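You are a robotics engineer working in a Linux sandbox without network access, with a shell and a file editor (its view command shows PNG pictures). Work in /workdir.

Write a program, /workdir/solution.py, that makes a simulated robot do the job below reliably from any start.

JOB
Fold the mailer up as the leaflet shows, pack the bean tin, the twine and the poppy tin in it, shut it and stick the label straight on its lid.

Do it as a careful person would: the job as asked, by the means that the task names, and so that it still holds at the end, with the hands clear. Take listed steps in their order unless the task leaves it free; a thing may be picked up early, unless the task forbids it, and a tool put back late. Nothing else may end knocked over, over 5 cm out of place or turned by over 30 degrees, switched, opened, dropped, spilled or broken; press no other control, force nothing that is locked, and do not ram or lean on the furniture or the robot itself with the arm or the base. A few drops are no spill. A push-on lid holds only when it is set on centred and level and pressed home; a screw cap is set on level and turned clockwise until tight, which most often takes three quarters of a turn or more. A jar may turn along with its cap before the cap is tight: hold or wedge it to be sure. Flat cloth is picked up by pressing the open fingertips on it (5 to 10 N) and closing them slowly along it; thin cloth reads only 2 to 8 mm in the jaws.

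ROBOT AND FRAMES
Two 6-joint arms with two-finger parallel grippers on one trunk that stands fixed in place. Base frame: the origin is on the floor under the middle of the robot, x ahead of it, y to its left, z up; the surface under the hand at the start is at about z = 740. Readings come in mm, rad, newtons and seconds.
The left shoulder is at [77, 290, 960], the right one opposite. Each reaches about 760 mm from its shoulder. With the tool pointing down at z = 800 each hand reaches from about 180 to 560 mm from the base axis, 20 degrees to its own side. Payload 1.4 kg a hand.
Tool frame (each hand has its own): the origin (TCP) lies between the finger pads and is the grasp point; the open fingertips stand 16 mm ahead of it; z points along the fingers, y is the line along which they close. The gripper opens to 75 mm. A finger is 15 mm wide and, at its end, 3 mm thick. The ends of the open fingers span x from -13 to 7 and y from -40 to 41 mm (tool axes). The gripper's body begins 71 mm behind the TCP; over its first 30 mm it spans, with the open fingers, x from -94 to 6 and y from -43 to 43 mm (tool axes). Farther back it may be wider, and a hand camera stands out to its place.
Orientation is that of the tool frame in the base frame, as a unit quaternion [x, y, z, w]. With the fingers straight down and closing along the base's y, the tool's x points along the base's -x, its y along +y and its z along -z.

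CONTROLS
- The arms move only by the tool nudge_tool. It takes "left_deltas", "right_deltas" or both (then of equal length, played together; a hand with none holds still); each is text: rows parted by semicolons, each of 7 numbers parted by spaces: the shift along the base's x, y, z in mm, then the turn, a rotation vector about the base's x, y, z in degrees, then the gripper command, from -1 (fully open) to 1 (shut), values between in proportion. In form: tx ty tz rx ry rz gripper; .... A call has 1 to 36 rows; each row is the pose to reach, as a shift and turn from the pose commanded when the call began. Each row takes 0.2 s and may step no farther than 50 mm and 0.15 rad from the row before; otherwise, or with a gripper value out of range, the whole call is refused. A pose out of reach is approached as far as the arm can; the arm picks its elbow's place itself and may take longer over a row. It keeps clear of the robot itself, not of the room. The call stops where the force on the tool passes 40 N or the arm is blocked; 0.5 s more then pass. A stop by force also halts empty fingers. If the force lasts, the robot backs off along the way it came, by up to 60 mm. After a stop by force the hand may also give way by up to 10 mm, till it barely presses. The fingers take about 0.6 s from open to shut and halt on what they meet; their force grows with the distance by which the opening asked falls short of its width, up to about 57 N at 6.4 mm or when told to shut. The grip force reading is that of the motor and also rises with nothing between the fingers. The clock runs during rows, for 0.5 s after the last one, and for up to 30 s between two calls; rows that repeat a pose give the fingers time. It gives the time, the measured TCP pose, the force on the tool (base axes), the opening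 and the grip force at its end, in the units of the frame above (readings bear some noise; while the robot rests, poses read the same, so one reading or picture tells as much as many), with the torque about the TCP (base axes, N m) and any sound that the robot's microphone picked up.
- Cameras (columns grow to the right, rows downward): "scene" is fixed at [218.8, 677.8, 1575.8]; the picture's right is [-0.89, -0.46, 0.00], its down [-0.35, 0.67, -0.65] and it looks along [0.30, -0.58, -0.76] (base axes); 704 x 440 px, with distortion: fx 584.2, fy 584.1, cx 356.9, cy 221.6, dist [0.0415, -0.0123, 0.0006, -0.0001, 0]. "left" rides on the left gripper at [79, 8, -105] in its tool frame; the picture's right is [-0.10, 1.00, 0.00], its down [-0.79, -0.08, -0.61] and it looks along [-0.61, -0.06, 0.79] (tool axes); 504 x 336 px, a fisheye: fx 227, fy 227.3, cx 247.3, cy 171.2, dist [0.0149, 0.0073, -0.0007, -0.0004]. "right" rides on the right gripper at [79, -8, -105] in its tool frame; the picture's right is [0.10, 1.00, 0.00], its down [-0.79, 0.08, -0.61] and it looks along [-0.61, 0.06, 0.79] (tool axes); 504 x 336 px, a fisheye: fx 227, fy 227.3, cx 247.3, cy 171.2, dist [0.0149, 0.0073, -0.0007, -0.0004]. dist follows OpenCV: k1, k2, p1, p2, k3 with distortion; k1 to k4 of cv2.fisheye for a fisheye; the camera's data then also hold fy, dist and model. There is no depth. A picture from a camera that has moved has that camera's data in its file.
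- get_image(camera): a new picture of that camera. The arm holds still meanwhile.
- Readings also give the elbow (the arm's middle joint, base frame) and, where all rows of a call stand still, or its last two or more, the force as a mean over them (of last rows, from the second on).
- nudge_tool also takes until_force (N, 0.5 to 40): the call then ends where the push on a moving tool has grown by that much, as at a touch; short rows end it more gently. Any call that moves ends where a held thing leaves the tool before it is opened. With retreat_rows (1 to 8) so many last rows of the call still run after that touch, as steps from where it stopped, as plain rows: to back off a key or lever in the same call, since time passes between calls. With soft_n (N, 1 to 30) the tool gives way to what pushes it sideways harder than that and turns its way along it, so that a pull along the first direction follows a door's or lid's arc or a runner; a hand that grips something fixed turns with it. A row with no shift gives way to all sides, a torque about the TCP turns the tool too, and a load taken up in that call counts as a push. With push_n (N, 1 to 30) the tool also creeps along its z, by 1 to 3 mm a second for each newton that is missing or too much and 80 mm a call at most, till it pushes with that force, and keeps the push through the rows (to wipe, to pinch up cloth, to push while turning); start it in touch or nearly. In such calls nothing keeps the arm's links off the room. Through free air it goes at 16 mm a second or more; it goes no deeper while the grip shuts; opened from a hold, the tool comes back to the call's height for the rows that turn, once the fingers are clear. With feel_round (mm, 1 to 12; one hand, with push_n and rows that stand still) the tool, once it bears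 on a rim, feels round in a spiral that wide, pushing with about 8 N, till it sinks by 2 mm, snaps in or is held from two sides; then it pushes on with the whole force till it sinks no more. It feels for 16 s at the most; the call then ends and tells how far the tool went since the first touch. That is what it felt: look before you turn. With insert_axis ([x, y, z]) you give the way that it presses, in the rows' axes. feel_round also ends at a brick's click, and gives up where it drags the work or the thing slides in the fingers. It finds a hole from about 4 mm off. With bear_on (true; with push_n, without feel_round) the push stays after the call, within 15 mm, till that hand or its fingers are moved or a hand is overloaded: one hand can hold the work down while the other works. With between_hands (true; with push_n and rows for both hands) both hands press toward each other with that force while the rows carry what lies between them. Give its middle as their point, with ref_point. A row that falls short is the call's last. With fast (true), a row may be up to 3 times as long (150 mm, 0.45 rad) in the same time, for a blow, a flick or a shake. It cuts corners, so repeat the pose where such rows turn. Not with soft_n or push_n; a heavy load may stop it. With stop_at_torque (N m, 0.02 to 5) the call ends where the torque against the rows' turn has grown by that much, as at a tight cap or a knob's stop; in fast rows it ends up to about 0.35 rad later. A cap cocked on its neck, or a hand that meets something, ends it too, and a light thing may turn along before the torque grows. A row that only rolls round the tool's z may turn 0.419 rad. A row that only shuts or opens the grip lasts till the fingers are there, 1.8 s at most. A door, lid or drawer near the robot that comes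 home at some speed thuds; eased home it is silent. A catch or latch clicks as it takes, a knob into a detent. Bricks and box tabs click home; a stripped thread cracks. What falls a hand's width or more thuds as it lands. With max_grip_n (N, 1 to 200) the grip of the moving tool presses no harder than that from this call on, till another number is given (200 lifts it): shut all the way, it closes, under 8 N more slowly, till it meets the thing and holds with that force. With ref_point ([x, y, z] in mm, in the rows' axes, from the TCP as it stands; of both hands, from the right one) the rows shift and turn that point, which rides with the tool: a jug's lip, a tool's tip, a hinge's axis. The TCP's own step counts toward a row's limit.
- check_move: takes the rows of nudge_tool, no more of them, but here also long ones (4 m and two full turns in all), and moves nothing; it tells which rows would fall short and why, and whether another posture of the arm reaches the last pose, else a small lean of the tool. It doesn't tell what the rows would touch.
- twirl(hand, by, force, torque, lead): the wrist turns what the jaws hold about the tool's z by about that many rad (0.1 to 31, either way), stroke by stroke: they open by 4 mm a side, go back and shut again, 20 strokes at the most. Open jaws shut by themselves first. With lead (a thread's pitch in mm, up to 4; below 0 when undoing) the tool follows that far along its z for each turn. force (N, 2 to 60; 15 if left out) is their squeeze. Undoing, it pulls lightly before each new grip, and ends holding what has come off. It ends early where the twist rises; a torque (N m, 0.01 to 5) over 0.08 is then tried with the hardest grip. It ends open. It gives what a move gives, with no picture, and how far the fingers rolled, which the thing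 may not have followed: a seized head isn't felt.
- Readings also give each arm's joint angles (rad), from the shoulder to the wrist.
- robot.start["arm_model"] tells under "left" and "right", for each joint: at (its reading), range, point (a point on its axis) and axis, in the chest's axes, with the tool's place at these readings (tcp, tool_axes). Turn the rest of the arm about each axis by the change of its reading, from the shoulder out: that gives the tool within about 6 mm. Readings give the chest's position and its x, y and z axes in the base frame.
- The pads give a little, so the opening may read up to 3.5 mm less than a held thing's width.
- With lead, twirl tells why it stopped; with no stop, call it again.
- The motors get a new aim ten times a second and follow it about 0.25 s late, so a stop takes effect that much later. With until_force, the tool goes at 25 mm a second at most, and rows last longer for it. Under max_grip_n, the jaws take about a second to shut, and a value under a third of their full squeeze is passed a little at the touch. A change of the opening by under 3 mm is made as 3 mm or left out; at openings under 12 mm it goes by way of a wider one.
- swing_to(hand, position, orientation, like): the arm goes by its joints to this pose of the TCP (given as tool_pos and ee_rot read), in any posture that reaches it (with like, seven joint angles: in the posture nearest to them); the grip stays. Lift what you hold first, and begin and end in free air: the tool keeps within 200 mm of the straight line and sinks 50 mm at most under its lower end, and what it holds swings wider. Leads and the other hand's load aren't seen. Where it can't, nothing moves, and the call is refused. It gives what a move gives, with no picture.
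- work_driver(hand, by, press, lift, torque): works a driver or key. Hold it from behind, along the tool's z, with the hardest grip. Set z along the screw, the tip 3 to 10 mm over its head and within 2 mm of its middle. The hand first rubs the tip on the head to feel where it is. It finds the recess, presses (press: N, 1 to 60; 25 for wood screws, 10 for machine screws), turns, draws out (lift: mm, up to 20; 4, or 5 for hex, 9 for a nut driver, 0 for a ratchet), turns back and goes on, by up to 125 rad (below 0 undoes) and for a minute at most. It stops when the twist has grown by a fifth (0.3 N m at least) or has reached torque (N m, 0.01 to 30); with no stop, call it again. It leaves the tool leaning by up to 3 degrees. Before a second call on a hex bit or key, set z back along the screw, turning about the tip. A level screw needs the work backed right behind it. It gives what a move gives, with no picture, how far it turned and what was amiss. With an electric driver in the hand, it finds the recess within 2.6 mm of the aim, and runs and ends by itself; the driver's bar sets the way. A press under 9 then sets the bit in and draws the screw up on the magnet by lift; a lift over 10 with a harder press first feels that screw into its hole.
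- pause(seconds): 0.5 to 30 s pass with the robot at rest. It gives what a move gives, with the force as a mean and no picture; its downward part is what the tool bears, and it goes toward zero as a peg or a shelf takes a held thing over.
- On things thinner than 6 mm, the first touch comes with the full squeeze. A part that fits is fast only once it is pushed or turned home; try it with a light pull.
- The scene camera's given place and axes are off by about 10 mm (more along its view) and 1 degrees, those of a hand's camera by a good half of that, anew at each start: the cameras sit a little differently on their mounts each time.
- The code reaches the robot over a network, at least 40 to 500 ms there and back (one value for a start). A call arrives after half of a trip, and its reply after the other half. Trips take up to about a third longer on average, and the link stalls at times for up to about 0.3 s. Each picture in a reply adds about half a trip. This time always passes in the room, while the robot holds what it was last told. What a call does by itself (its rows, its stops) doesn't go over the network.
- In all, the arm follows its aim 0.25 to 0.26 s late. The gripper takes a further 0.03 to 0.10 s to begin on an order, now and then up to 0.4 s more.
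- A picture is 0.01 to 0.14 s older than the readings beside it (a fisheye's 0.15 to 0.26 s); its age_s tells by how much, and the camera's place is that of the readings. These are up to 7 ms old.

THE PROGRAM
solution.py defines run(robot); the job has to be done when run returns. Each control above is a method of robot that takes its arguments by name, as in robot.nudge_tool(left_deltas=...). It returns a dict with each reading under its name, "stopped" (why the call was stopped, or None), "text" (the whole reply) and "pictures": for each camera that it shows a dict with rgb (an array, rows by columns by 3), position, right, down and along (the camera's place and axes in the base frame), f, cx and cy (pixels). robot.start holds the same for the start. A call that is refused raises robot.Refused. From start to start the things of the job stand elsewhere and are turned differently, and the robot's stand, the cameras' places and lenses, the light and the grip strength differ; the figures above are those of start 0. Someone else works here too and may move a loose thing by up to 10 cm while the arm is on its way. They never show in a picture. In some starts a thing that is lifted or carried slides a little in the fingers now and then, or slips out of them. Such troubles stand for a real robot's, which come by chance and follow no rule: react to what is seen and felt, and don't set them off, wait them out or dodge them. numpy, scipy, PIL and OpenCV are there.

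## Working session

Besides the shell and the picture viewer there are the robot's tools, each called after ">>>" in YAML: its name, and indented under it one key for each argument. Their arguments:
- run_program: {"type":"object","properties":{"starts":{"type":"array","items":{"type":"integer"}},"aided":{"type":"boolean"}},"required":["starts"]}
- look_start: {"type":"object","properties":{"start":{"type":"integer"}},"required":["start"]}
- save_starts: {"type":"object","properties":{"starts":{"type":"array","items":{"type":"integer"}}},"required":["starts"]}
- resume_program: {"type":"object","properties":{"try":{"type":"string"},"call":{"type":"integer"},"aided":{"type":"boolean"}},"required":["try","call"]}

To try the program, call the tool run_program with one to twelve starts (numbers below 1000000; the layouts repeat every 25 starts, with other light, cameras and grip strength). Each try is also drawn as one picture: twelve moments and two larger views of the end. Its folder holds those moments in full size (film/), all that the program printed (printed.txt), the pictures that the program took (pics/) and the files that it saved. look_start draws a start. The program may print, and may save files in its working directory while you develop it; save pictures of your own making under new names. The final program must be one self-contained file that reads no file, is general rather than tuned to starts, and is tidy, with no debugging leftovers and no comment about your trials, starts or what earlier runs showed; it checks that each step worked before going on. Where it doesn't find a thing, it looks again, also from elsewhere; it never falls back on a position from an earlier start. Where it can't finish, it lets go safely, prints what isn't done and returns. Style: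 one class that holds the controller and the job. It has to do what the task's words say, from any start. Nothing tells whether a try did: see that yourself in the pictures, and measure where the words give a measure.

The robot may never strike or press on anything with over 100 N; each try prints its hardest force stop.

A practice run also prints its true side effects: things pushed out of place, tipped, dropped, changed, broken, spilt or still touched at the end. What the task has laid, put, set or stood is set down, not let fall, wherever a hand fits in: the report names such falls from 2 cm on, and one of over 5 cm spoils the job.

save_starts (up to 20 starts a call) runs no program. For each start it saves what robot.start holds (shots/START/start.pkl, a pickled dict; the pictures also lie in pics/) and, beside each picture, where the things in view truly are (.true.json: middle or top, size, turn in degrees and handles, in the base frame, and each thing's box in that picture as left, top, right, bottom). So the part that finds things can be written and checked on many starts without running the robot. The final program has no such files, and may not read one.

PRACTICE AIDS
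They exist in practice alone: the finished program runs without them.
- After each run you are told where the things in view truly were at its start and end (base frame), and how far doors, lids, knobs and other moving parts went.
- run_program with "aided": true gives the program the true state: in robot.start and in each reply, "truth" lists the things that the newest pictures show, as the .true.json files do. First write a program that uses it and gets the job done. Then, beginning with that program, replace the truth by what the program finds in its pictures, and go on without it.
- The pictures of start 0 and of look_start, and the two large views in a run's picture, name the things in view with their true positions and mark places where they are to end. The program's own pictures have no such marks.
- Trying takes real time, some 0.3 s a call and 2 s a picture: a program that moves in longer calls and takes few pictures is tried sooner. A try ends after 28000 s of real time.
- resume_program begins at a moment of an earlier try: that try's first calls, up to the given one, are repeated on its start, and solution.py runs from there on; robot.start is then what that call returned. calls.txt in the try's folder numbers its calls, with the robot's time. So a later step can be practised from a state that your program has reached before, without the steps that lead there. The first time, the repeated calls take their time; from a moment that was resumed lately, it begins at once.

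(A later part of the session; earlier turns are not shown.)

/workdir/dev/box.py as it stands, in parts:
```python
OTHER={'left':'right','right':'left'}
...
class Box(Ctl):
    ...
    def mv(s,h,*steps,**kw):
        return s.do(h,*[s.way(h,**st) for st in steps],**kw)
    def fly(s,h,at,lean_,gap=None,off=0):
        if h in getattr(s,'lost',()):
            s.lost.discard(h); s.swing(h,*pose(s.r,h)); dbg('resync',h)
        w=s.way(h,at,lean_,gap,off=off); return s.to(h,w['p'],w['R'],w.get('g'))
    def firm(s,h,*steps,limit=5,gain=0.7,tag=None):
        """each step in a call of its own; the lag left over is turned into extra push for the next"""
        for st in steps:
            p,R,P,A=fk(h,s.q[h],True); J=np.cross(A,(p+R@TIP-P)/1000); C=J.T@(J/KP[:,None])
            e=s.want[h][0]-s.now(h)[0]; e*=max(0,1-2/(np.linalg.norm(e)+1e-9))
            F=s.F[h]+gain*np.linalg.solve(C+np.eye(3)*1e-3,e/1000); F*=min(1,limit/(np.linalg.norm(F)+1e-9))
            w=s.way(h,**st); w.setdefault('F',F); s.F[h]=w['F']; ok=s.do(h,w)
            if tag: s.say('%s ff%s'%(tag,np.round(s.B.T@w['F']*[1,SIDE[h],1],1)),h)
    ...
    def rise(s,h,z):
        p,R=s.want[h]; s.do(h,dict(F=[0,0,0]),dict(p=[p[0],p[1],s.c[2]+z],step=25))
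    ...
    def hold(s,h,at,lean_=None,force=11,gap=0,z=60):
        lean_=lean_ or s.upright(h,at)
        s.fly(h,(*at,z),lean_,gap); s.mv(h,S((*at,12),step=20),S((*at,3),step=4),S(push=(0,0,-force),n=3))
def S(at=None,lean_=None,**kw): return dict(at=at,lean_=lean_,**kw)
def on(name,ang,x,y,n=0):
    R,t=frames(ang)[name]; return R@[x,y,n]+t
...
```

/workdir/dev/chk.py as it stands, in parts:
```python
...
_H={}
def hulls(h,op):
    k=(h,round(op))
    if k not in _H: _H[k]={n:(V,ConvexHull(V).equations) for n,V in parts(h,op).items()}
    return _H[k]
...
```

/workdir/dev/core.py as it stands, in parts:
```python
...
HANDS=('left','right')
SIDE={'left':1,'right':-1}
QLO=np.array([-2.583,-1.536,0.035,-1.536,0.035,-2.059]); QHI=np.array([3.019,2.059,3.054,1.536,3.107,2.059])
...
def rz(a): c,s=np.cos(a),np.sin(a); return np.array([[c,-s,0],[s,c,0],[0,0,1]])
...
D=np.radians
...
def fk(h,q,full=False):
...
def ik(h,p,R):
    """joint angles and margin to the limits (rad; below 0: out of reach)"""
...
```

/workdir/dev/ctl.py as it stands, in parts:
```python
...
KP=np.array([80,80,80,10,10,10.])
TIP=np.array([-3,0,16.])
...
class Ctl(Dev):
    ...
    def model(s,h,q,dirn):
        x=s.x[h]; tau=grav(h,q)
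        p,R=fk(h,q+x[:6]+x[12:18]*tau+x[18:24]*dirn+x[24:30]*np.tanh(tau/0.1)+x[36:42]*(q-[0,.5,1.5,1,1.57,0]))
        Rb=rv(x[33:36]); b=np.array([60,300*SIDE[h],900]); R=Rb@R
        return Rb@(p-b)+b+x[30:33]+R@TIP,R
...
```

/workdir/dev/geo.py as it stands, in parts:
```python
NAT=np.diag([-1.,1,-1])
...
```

```bash
cd /workdir/dev
cat > ops.py <<'E'
def hook(d,h,edge,u,length,lean_,top,force=8,gap=55,roll=0.5,lift=0):
    """edge: point on the edge, u: direction to the hinge (own-side frame)"""
    edge=np.r_[edge,0.]; u=np.r_[u,0.]; dn=np.array([0,0,-1.]); off=gap/2*(1 if lean_[2]==0 else -1)
    tilt=lambda a:np.add(lean_,(7-roll*a)*np.array([u[0],-u[1],0]))
    arc=lambda a:edge+u*length*(1-np.cos(D(a)))-dn*length*np.sin(D(a))
    d.fly(h,edge-u*14-dn*(45+lift),tilt(0),gap,off=off)
    d.mv(h,S(edge-u*10-dn*10,off=off,step=15),S(edge-u*9,off=off,step=4),S(push=dn*3,n=2),S(edge,off=off,push=u*force+dn*3,n=4),S(n=2)); d.say('pushed',h)
    d.mv(h,*[S(arc(a),tilt(a),off=off,push=u*force,step=5) for a in np.linspace(0,top,int(top/8)+2)]); d.say('hooked',h)
    d.mv(h,S(push=(0,0,0),n=2),S(arc(top)-u*35-dn*8,tilt(0),off=off)); d.say('off',h)
def flaps_up(d,h):
    o=OTHER[h]
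    d.hold(o,(172,70),None,10); d.say('held',o)
    hook(d,h,(-134.3,28),(1,0),73,(0,10,-90),35)
    hook(d,h,(-134.3,28),(1,0),73,(0,10,-90),65,force=6,roll=0.1); d.rise(h,110)
    d.locate()
    hook(d,h,(198,150.6),(0,-1),63.4,(20,0,0),48,roll=0.3)
    d.mark('wing')
def lidpt(b,r=135,y=88): return on('back',dict(back=b),61.3+r,y,-8)
def lidpush(b,f=1.3): return f*np.array([-np.sin(D(b)),0,np.cos(D(b))])
LID={20:(10,76,0),35:(10,76,0),50:(8,76,0),65:(5,75,0),80:(3,75,0),95:(0,75,0),110:(0,75,0),125:(0,75,0),140:(0,72,0),155:(0,65,0),165:(0,55,0),172:(0,45,0)}
def back_wall_b(d,h):
    o=OTHER[h]
    d.rise(o,60); d.hold(o,(0,25),(12,0,0),14,75); d.locate(); d.say('held',o)
    d.mv(h,S((193,180,45),(15,45,0),gap=0),S((193,168,4)),S((193,136,2),push=(0,-1,0))); d.say('under',h)
    d.firm(h,S((191,122,25),(15,62,0)),S((190,105,42),(12,75,0)),*[S(lidpt(b),LID[b]) for b in(20,35,50,65,80)],tag='up')
    d.mv(h,*[S(lidpt(b),LID[b],push=(0,0,0)) for b in(65,50,35,20)]); d.say('back',h)
    d.mark('half')
def back_wall_c(d,h):
    o=OTHER[h]
    d.rise(o,70); d.fly(o,(-40,212,80),(0,0,0),60); d.hold(o,(0,212),(8,0,0),20,60); d.locate(); d.say('held',o)
    d.firm(h,*[S(lidpt(b),LID[b]) for b in LID if b>20],tag='over')
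    d.mv(h,S(push=(0,0,-3),n=3)); d.say('pressed',h)
    d.mv(h,*[S(lidpt(b),LID[b],push=(0,0,0),step=20) for b in(155,140,125,110,95,80,65)]); d.say('back',h)
    d.mv(h,S(lidpt(70,y=185),(10,55,0),step=20)); d.say('out',h)
    d.mark('back')
def front_wall(d,h):
    d.locate(); pt=lambda b,r=56:on('front',dict(front=b),-61.3-r,-25,-6)
    d.fly(h,(-60,200,150),(0,20,-45),0); d.fly(h,(-140,-25,90),(15,20,-90),0)
    d.mv(h,S((-138,-25,15))); d.say('front',h)
    d.firm(h,S((-123,-25,22)),*[S(pt(b),(a,20,-90)) for b,a in((55,20),(75,20),(95,20),(115,20),(135,20),(155,20),(172,20))],tag='front')
    d.mv(h,S(push=(0,0,-5),n=3)); d.say('pressed',h)
    d.mv(h,*[S(pt(b),push=(0,0,0),step=15) for b in(155,135,115,95,75)],S((-90,-25,110),step=20)); d.say('out',h)
    d.mark('front')
E
cat > dry.py <<'E'
# offline dry run of the op code: IK margins, robot body, hand-hand gaps
import sys
from chk import *
exec(open('ctl.py').read()); exec(open('box.py').read()); exec(open('ops.py').read())
def dbg(*a): pass
def cloud(h,op):
    k=('c',h,round(op))
    if k not in _H:
        P=[]
        for n,(V,E) in hulls(h,op).items():
            P+=[a+(b-a)*t for i,a in enumerate(V) for b in V[:i] for t in(0,.25,.5,.75,1)]
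        _H[k]=np.array(P)
    return _H[k]
class Dry(Box):
    def __init__(s,x,y,th=0):
        s.x={h:np.zeros(42) for h in HANDS}; s.lead={h:np.zeros(6) for h in HANDS}; s.F={h:np.zeros(3) for h in HANDS}; s.g={h:-1 for h in HANDS}
        s.q={h:ik(h,np.array([300,250.*SIDE[h],1000]),NAT)[0] for h in HANDS}; s.qc=dict(s.q); s.want={h:s.now(h) for h in HANDS}
        s.c=np.array([x,y,741.5]); s.B=rz(D(th)); s.lean={h:(0,0,0) for h in HANDS}; s.bad={}; s.r={'left_opening':0,'right_opening':0}; s.truth={}
    def now(s,h): return s.model(h,s.q[h],s.lead[h])
    def locate(s): pass
    def pic(s,*a,**k): pass
    def mark(s,n): s.say('mark '+n)
    def say(s,tag,h=None):
        if s.bad: print('  ',tag,' '.join('%s:%.2f'%kv if kv[0][:2]=='ik' else '%s:%.0f'%kv for kv in s.bad.items()))
        s.bad={}
    def flag(s,k,v,lim):
        if v<lim: s.bad[k]=min(v,s.bad.get(k,1e9))
    def play(s,plan,**kw):
        n=max(len(v) for v in plan.values())
        for k in range(n):
            for h,W in plan.items():
                q,g,F=W[min(k,len(W)-1)]; s.q[h]=q; s.g[h]=g; s.F[h]=F
                p,R,P,A=fk(h,q,True); s.qc[h]=q+np.cross(A,(p+R@TIP-P)/1000)@F/KP
                for qq in(q,s.qc[h]):
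                    p2,R2=fk(h,qq); s.flag('ik'+h[0],min(ik(h,p2,R2)[1],(qq-QLO).min(),(QHI-qq).min()),.06)
                    C=cloud(h,(1-g)*37.5)@R2.T+p2; s.flag('body'+h[0],np.maximum(C[:,0]-168,C[:,2]-862).min(),5)
                s.flag('-offs'+h[0],-np.linalg.norm(p2-p),-60)
            if k%2 and k<n-1: continue
            (pl,Rl,Pl,_),(pr,Rr,Pr,_)=[fk(h,s.q[h],True) for h in HANDS]
            if np.linalg.norm(pl-pr)<350:
                Q=(cloud('left',(1-s.g['left'])*37.5)@Rl.T+pl-pr)@Rr
                s.flag('hands',min((Q@E[:,:3].T+E[:,3]).max(1).min() for V,E in hulls('right',(1-s.g['right'])*37.5).values()),40)
                L=lambda P:np.concatenate([np.linspace(P[i],P[i+1],6) for i in(2,3)])
                s.flag('arms',np.linalg.norm(L(Pl)[:,None]-L(Pr),axis=2).min()-90,30)
        return True
for x,y in eval(sys.argv[2]) if len(sys.argv)>2 else((372,-52),(372,20),(372,110)):
    print('box',x,y); d=Dry(x,y); exec(sys.argv[1])
E
OMP_NUM_THREADS=1 python3 dry.py "flaps_up(d,'right');back_wall_b(d,'right');back_wall_c(d,'right');front_wall(d,'right')"
```

```text
box 372 -52Traceback (most recent call last):
  File "/workdir/dev/dry.py", line 47, in <module>
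    print('box',x,y); d=Dry(x,y); exec(sys.argv[1])
                                  ~~~~^^^^^^^^^^^^^
  File "<string>", line 1, in <module>
  File "<string>", line 12, in flaps_up
  File "<string>", line 55, in hold
  File "<string>", line 28, in fly
  File "<string>", line 86, in to
  File "/workdir/dev/dry.py", line 36, in play
    C=cloud(h,(1-g)*37.5)@R2.T+p2; s.flag('body'+h[0],np.maximum(C[:,0]-168,C[:,2]-862).min(),5)
      ~~~~~^^^^^^^^^^^^^^
  File "/workdir/dev/dry.py", line 8, in cloud
    if k not in _H:
                ^^
NameError: name '_H' is not defined
```

```bash
cd /workdir; ls dev; wc -l dev/*.py
```

```text
box.py
cal_004_start1_left.pkl
cal_004_start1_right.pkl
chk.py
core.py
ctl.py
d1.py
dry.py
e2.py
e3.py
e4.py
e5.py
e6.py
e7.py
e8.py
fit_004_start1.pkl
fits.pkl
flat.py
geo.py
kin.py
m.sh
mk.sh
mosaic.npy
ops.py
sheet.py
t1.py
t10.py
t2.py
t3.py
t4.py
t5.py
t6.py
t7.py
t8.py
t9.py
   66 dev/box.py
   37 dev/chk.py
  138 dev/core.py
   96 dev/ctl.py
   22 dev/d1.py
   47 dev/dry.py
   19 dev/e2.py
   35 dev/e3.py
   31 dev/e4.py
   20 dev/e5.py
    4 dev/e6.py
   20 dev/e7.py
    9 dev/e8.py
   46 dev/flat.py
   26 dev/geo.py
   36 dev/kin.py
   43 dev/ops.py
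   12 dev/sheet.py
   18 dev/t1.py
   10 dev/t10.py
   34 dev/t2.py
   16 dev/t3.py
   11 dev/t4.py
   16 dev/t5.py
   43 dev/t6.py
   11 dev/t7.py
   14 dev/t8.py
   24 dev/t9.py
  904 total
```

```bash
cd /workdir/dev; cat core.py ctl.py geo.py
```

```text
import numpy as np, cv2, time, pickle, json
from scipy.spatial.transform import Rotation as Rot
np.set_printoptions(precision=1,suppress=True,linewidth=160)
HANDS=('left','right')
SIDE={'left':1,'right':-1}
QLO=np.array([-2.583,-1.536,0.035,-1.536,0.035,-2.059]); QHI=np.array([3.019,2.059,3.054,1.536,3.107,2.059])
def unit(v):
    v=np.asarray(v,float); return v/np.linalg.norm(v)
def rv(v): return Rot.from_rotvec(v).as_matrix()
def rx(a): c,s=np.cos(a),np.sin(a); return np.array([[1,0,0],[0,c,-s],[0,s,c]])
def ry(a): c,s=np.cos(a),np.sin(a); return np.array([[c,0,s],[0,1,0],[-s,0,c]])
def rz(a): c,s=np.cos(a),np.sin(a); return np.array([[c,-s,0],[s,c,0],[0,0,1]])
def logr(R): return Rot.from_matrix(R).as_rotvec()
D=np.radians
TOOL0=np.array([[0,0,1.],[0,1,0],[-1,0,0]])
L1=264.; L2=np.hypot(245,60); A2=np.arctan2(60,245); L3=74.; L4=166.4; OFF=44.
def fk(h,q,full=False):
    s=SIDE[h]; R1=rz(-s*q[0]); p1=np.array([60.2,300.*s,960]); p2=p1+R1@[20,0,0]
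    R2=R1@ry(q[1]); p3=p2+R2@[0,0,L1]
    R3=R2@ry(q[2]-np.pi/2); p4=p3+R3@[245,0,60]
    R4=R3@ry(q[3]); w=p4+R4@[L3,0,0]
    R5=R4@rz(s*(q[4]-np.pi/2)); R=R5@rx(-s*q[5])@TOOL0
    p=w+R@[OFF,0,L4]
    if full: return p,R,np.array([p1,p2,p3,p4,w,w]),np.array([[0,0,-s],R1[:,1],R1[:,1],R1[:,1],s*R4[:,2],-s*R5[:,0]])
    return p,R
def ik(h,p,R):
    """joint angles and margin to the limits (rad; below 0: out of reach)"""
    s=SIDE[h]; w=p-R@[OFF,0,L4]-[60.2,300.*s,960]
    yaw=np.arctan2(w[1],w[0]); Rl=rz(-yaw)@R; z=Rl[:,2]
    b=np.arcsin(np.clip(z[1],-1,1)); phi=np.arctan2(-z[2],z[0])
    M=(ry(phi)@rz(b)).T@Rl@TOOL0.T; roll=np.arctan2(M[2,1],M[1,1])
    r=np.hypot(w[0],w[1])-20-L3*np.cos(phi); hh=w[2]+L3*np.sin(phi); d=np.hypot(r,hh)
    c=(d*d-L1*L1-L2*L2)/(2*L1*L2); over=(L1+L2-d)/100
    e=np.arccos(np.clip(c,-1,1))
    q2=np.arctan2(r,hh)-np.arctan2(L2*np.sin(e),L1+L2*np.cos(e)); q3=e+A2
    q=np.array([-s*yaw,q2,q3,phi-q2-q3+np.pi/2,np.pi/2+s*b,-s*roll])
    return q,min((q-QLO).min(),(QHI-q).min(),over)
def frame(z,y=None,x=None):
    z=unit(z)
    if y is not None:
        x=unit(np.cross(y,z)); y=np.cross(z,x)
    else:
        y=unit(np.cross(z,x)); x=np.cross(y,z)
    return np.column_stack([x,y,z])
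CAMP={'left':np.array([79,8,-105.]),'right':np.array([79,-8,-105.])}
def camR(h):
    s=SIDE[h]; return frame([-0.607,-0.0615*s,0.792],x=[-0.1*s,0.995,0])
def project(pic,P,R=None,t=None):
    if R is None: R=np.column_stack([pic['right'],pic['down'],pic['along']]); t=np.array(pic['position'])
    X=(np.asarray(P,float)-t)@R; k=pic['dist']
    if pic['model']=='fisheye':
        r=np.hypot(X[...,0],X[...,1])+1e-9; th=np.arctan2(r,X[...,2]); t2=th*th
        s=th*(1+t2*(k[0]+t2*(k[1]+t2*(k[2]+t2*k[3]))))/r; x=X[...,0]*s; y=X[...,1]*s
    else:
        z=np.maximum(X[...,2],1e-6); a=X[...,0]/z; b=X[...,1]/z; r2=np.minimum(a*a+b*b,2); s=1+r2*(k[0]+r2*(k[1]+r2*k[4]))
        x=a*s+2*k[2]*a*b+k[3]*(r2+2*a*a); y=b*s+k[2]*(r2+2*b*b)+2*k[3]*a*b
    return np.stack([pic['cx']+pic['f']*x,pic['cy']+pic['fy']*y],-1)
def rays(pic,uv):
    uv=np.asarray(uv,float); x=(uv[...,0]-pic['cx'])/pic['f']; y=(uv[...,1]-pic['cy'])/pic['fy']; k=pic['dist']
    if pic['model']=='fisheye':
        td=np.hypot(x,y)+1e-9; th=td.copy()
        for _ in range(6):
            t2=th*th; th=td/(1+t2*(k[0]+t2*(k[1]+t2*(k[2]+t2*k[3]))))
        s=np.sin(th)/td; return np.stack([x*s,y*s,np.cos(th)],-1)
    a,b=x.copy(),y.copy()
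    for _ in range(6):
        r2=a*a+b*b; s=1+r2*(k[0]+r2*(k[1]+r2*k[4]))
        a,b=(x-2*k[2]*a*b-k[3]*(r2+2*a*a))/s,(y-k[2]*(r2+2*b*b)-2*k[3]*a*b)/s
    v=np.stack([a,b,np.ones_like(a)],-1); return v/np.linalg.norm(v,axis=-1,keepdims=True)
def campose(pic):
    R=np.column_stack([pic['right'],pic['down'],pic['along']]); u,_,v=np.linalg.svd(R)
    return u@v,np.array(pic['position'],float)
def q6(r,h): return np.array(r[h+'_joint angles'])[[0,1,3,4,5,6]]
def pose(r,h): return np.array(r[h+'_tool_pos'],float),Rot.from_quat(r[h+'_ee_rot']).as_matrix()
class Dev:
    def __init__(s,robot):
        s.robot=robot; s.r=robot.start; s.log=[]; s.moves=[]; s.truth={}
        s.cmd={h:pose(s.r,h) for h in HANDS}; s.g={h:1-2*s.r[h+'_opening']/75 for h in HANDS}
        s.note(s.r)
    def note(s,r):
        for t in r.get('truth',[]): s.truth[t['name']]=t
    def pic(s,cam,tag=''):
        r=s.robot.get_image(camera=cam); s.note(r); p=r['pictures'][cam]
        s.log.append(dict(cam=cam,tag=tag,pic=p,r={k:v for k,v in s.r.items() if k not in('pictures',)},truth=r.get('truth'),cmd=dict(s.cmd),nm=len(s.moves)))
        return p
    def save(s): pickle.dump(s.log,open('log.pkl','wb')); pickle.dump(s.moves,open('moves.pkl','wb'))
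    def go(s,h,p,R=None,g=None,step=40,rstep=0.13,hold=0,**kw):
        p0,R0=s.cmd[h]; p=np.array(p,float); R=R0 if R is None else R
        if g is not None: s.g[h]=g
        d=p-p0; w=logr(R@R0.T)
        n=int(max(np.linalg.norm(d)/step,np.linalg.norm(w)/rstep))+1
        if n>36-hold:
            s.go(h,p0+d/2,rv(w/2)@R0,g,step,rstep,**kw); return s.go(h,p,R,g,step,rstep,hold,**kw)
        m=min(ik(h,p0+d*k/n,rv(w*k/n)@R0)[1] for k in range(1,n+1))
        if m<0: print('unreachable',h,p,m)
        ks=list(range(1,n+1))+[n]*hold
        rows=';'.join(' '.join('%.2f'%v for v in [*(d*k/n),*np.degrees(w*k/n),np.clip(s.g[h],-1,1)]) for k in ks)
        s.r=s.robot.nudge_tool(**{h+'_deltas':rows},**kw); s.cmd[h]=(p,R)
        ex=[l for l in s.r['text'].split('\n') if not l.startswith(('time','left_','right_','chest','left joints','right joints'))]
        if ex or s.r['stopped']: print('   >>',s.r['stopped'],ex)
        return s.r
    def rows(s,h,poses,g=None):
        p0,R0=s.cmd[h]
        return ';'.join(' '.join('%.2f'%v for v in [*(p-p0),*np.degrees(logr(R@R0.T)),np.clip(s.g[h],-1,1)]) for p,R in poses)
    def goq(s,h,q,hold=1,n=None,g=None,**kw):
        if g is not None: s.g[h]=g
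        q0,_=ik(h,*s.cmd[h])
        if n is None:
            P=[fk(h,q0+(q-q0)*k/20) for k in range(21)]
            n=int(20*max(max(np.linalg.norm(a[0]-b[0])/45,np.linalg.norm(logr(a[1]@b[1].T))/0.14) for a,b in zip(P,P[1:])))+1
        if n+hold>36:
            s.goq(h,(q+q0)/2,0); return s.goq(h,q,hold)
        P=[fk(h,q0+(q-q0)*k/n) for k in list(range(1,n+1))+[n]*hold]
        s.r=s.robot.nudge_tool(**{h+'_deltas':s.rows(h,P)},**kw); s.cmd[h]=P[-1]
        ex=[l for l in s.r['text'].split('\n') if not l.startswith(('time','left_','right_','chest','left joints','right joints','stops so'))]
        if ex or s.r['stopped']: print('   >>',s.r['stopped'],ex)
        s.moves.append((h,q,q6(s.r,h),s.r[h+'_force'],s.r[h+'_moment']))
        return s.r
    def swing(s,h,p,R):
        q,m=ik(h,np.array(p,float),R)
        if m<0: print('unreachable',h,p,m); return None
        try: s.r=s.robot.swing_to(hand=h,position=[float(v) for v in p],orientation=[float(v) for v in Rot.from_matrix(R).as_quat()],like=[float(v) for v in np.insert(q,2,0)])
        except s.robot.Refused as e:
            print('refused',e); return None
        s.cmd[h]=(np.array(p,float),R); return s.r
    def err(s,h):
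        p,R=pose(s.r,h); return p-s.cmd[h][0],np.degrees(logr(R@s.cmd[h][1].T))
def aim(h,p,tilt=0,roll=0,side=0):
    """tool frame leaning outward by tilt, rolled by roll"""
    yaw=np.arctan2(p[1]-300*SIDE[h],p[0]-60)
    return rz(yaw)@ry(D(90-tilt))@rz(D(side))@rx(D(roll))@TOOL0
def watchdog(sec):
    import threading, os, _thread
    def stop():
        _thread.interrupt_main(); time.sleep(30); os._exit(1)
    t=threading.Timer(sec,stop); t.daemon=True; t.start(); return t
def dbg(*a):
    with open('dbg.txt','a') as f: print(*a,file=f)
PLAY=np.array([9,29,20,18,17,18])*1e-3; BIAS=np.array([0,-4,-2,0,0,0])*1e-3
KP=np.array([80,80,80,10,10,10.])
TIP=np.array([-3,0,16.])
def grav(h,q):
    p,R,P,A=fk(h,q,True)
    com=np.array([(P[1]+P[2])/2,(P[2]+P[3])/2,(P[3]+P[4])/2,P[4]+R[:,2]*20,P[4]+R[:,2]*80+R[:,0]*5]); m=np.array([1.47,0.98,0.47,0.40,0.7])
    tau=np.zeros(6)
    for j in range(1,6):
        d=m[j-1:]@(com[j-1:]-P[j])/1000; tau[j]=-9.81*(A[j,0]*d[1]-A[j,1]*d[0])
    return tau
class Ctl(Dev):
    def __init__(s,robot,cal):
        super().__init__(robot); s.x=cal; s.lead={h:np.zeros(6) for h in HANDS}; s.q={h:q6(s.r,h) for h in HANDS}; s.F={h:np.zeros(3) for h in HANDS}
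        s.want={h:s.model(h,s.q[h],s.lead[h]) for h in HANDS}; s.n=0
    def __getstate__(s): return {k:v for k,v in s.__dict__.items() if k not in('robot','log')}
    def keep(s):
        import os
        os.makedirs('st',exist_ok=True); pickle.dump(s.__getstate__(),open(f'st/{s.n}.pkl','wb'))
    def mark(s,name):
        dbg('MARK',name,'call',s.n); pickle.dump(s.__getstate__(),open(f'state_{s.n}.pkl','wb'))
    def pic(s,cam,tag=''):
        s.n+=1; p=super().pic(cam,tag); s.log[-1]['true']={h:s.now(h) for h in HANDS}; s.log[-1]['n']=s.n; return p
    def model(s,h,q,dirn):
        x=s.x[h]; tau=grav(h,q)
        p,R=fk(h,q+x[:6]+x[12:18]*tau+x[18:24]*dirn+x[24:30]*np.tanh(tau/0.1)+x[36:42]*(q-[0,.5,1.5,1,1.57,0]))
        Rb=rv(x[33:36]); b=np.array([60,300*SIDE[h],900]); R=Rb@R
        return Rb@(p-b)+b+x[30:33]+R@TIP,R
    def now(s,h):
        q=ik(h,*pose(s.r,h))[0]; return s.model(h,q,np.tanh((ik(h,*s.cmd[h])[0]-q)/0.008))
    def solve(s,h,p,R,dirn):
        pn,Rn=p-R@TIP,R
        for _ in range(3):
            q,m=ik(h,pn,Rn); pt,Rt=s.model(h,q,dirn); dR=R@Rt.T; pn=pn+(p-R@TIP)-(pt-Rt@TIP); Rn=dR@Rn
        return ik(h,pn,Rn)
    def play(s,plan,**kw):
        """plan: hand -> list of (q, grip, force)"""
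        n=max(len(v) for v in plan.values()); poses={}
        for h,W in plan.items():
            W=W+[W[-1]]*(n-len(W)); out=[]
            for q,g,F in W:
                s.lead[h]=np.clip(s.lead[h]+(q-s.q[h])/0.002,-1,1); s.q[h]=q
                p,R,P,A=fk(h,q,True); tau=np.cross(A,(p+R@TIP-P)/1000)@F
                out.append((fk(h,np.clip(q+s.lead[h]*PLAY+BIAS+tau/KP,QLO+.01,QHI-.01)),g))
            poses[h]=out; s.F[h]=W[-1][2]
        fine={h:[] for h in poses}; last={h:s.cmd[h] for h in poses}
        for k in range(n):
            m=int(max(max(np.linalg.norm(poses[h][k][0][0]-last[h][0])/48,np.linalg.norm(logr(poses[h][k][0][1]@last[h][1].T))/0.145) for h in poses))+1
            for h in poses:
                (p,R),g=poses[h][k]; p0,R0=last[h]; w=logr(R@R0.T)
                fine[h]+=[((p0+(p-p0)*i/m,rv(w*i/m)@R0),g) for i in range(1,m+1)]; last[h]=(p,R)
        n=len(fine[h])
        for a in range(0,n,36):
            args={}
            for h in fine:
                p0,R0=s.cmd[h]
                args[h+'_deltas']=';'.join(' '.join('%.2f'%v for v in [*(p-p0),*np.degrees(logr(R@R0.T)),g]) for (p,R),g in fine[h][a:a+36])
                s.cmd[h],s.g[h]=fine[h][a:a+36][-1]
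            s.r=s.robot.nudge_tool(**args,**kw); s.n+=1; s.note(s.r)
            ex=[l for l in s.r['text'].split('\n') if not l.startswith(('time','left_','right_','chest','left joints','right joints','stops so'))]
            if ex or s.r['stopped']: dbg('   >>',s.robot.n,ex)
            if s.r['stopped'] or 'out of reach' in s.r['text']:
                if not s.r['stopped']: s.lost=getattr(s,'lost',set())|set(fine)
                for h in fine:
                    s.cmd[h]=pose(s.r,h); s.q[h]=q6(s.r,h); s.lead[h]*=0; s.want[h]=s.now(h); s.F[h]=np.zeros(3)
                s.keep(); return False
        s.keep(); return True
    def track(s,h,way,step=10,rstep=0.1):
        """way: list of dict(p,R,g,F); straight lines between"""
        out=[]; p0,R0=s.want[h]; g=s.g[h]; F0=s.F[h]; q0=s.q[h]; lead=s.lead[h].copy()
        for w in way:
            p=np.array(w.get('p',p0),float); R=w.get('R',R0); g=w.get('g',g); F=np.array(w.get('F',F0),float); d=logr(R@R0.T)
            n=max(int(max(np.linalg.norm(p-p0)/w.get('step',step),np.linalg.norm(d)/rstep))+1,w.get('n',1))
            for k in range(1,n+1):
                q,m=s.solve(h,p0+(p-p0)*k/n,rv(d*k/n)@R0,lead)
                if m<0: dbg('unreachable',h,p,m)
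                lead=np.clip(lead+(q-q0)/0.002,-1,1); q0=q
                out.append((q,g,F0+(F-F0)*k/n))
            p0,R0,F0=p,R,F
        s.want[h]=(p0,R0); return out
    def joint(s,h,p,R,g=None):
        p=np.array(p,float); q,m=s.solve(h,p,R,np.zeros(6)); q0=s.q[h]; g=s.g[h] if g is None else g
        if m<0: dbg('unreachable',h,p,m)
        P=[fk(h,q0+(q-q0)*k/10) for k in range(11)]
        n=int(10*max(max(np.linalg.norm(a[0]-b[0])/40,np.linalg.norm(logr(a[1]@b[1].T))/0.12) for a,b in zip(P,P[1:])))+1
        s.want[h]=(p,R); return [(q0+(q-q0)*k/n,g,np.zeros(3)) for k in list(range(1,n+1))]
    def to(s,h,p,R,g=None): return s.play({h:s.joint(h,p,R,g)})
    def do(s,h,*way,**kw):
        st={k:kw.pop(k) for k in('step','rstep') if k in kw}; return s.play({h:s.track(h,way,**st)},**kw)
    def rep(s,h,tag=''):
        p,R=s.now(h); dbg(s.n,tag,h,'at',p,'err',p-s.want[h][0],np.degrees(logr(R@s.want[h][1].T)),'F',s.r[h+'_force'],'op',s.r[h+'_opening'])
    def angles(s,*names):
        T={t['name']:t for t in s.r.get('truth',[])}
        m=T.get('mailer')
        dbg('      ',{k.replace('mailer ',''):t['now'] for k,t in T.items() if 'now' in t and abs(t['now'])>0.9},m and (m['centre'],m['yaw'],m['tilt']))
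def resume(robot,path):
    s=Ctl.__new__(Ctl); s.__dict__.update(pickle.load(open(path,'rb'))); s.robot=robot; s.log=[]; s.r=robot.start; return s
NAT=np.diag([-1.,1,-1])
def lean(dx=0,dy=0,roll=0): return rv(D([dy,-dx,0]))@rz(D(roll))@NAT
def rect(x0,x1,y0,y1): return [(x0,y0),(x1,y0),(x1,y1),(x0,y1)]
def sym(half): return half+[(x,-y) for x,y in half[::-1]]
# name: parent, hinge point, hinge axis, outline
PANELS={'base':(None,None,None,rect(-61.3,61.3,-98.9,98.9)),
 'front':('base',(-61.3,0),(0,1),sym([(-61.3,95.2),(-134.3,95.2),(-134.3,10.6),(-126.8,7.3),(-123.8,.1)])),
 'back':('base',(61.3,0),(0,-1),rect(61.3,134.2,-95.2,95.2)),
 'lid':('back',(134.2,0),(0,-1),rect(134.2,253.7,-87.2,87.2)),
 'tuck':('lid',(253.7,0),(0,-1),sym([(253.7,83),(305,82.3),(315.5,78),(319.7,68)]))}
for s_,n_ in((1,'L'),(-1,'R')):
    m_=lambda pts:[(x,s_*y) for x,y in pts]
    ear_=[(65,95.2),(65,150),(67.5,153.3),(118,153),(131,128),(133,95.2)]
    PANELS['fear'+n_]=('front',(0,s_*95.2),(s_,0),m_([(-x,y) for x,y in ear_]))
    PANELS['bear'+n_]=('back',(0,s_*95.2),(s_,0),m_(ear_))
    PANELS['wing'+n_]=('lid',(0,s_*87.2),(s_,0),m_([(137,87.2),(143,110),(160,132.5),(187,150.6),(223,150.6),(245,87.2)]))
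    PANELS['outer'+n_]=('base',(0,s_*98.9),(s_,0),m_(rect(-62,62,98.9,171.8)))
    PANELS['top'+n_]=('outer'+n_,(0,s_*171.8),(s_,0),m_(rect(-58.7,58.7,171.8,178.5)))
    PANELS['inner'+n_]=('top'+n_,(0,s_*178.5),(s_,0),m_([(-58.5,178.5),(58.5,178.5),(56,249),(-56,249)]))
def frames(ang):
    F={}
    for n,(par,pt,ax,_) in PANELS.items():
        if par is None: F[n]=(np.eye(3),np.zeros(3)); continue
        R0,t0=F[par]; Rh=rv(np.r_[ax,0]*D(ang.get(n,0))); p=np.r_[pt,0.]
        F[n]=(R0@Rh,t0+R0@(p-Rh@p))
    return F
```

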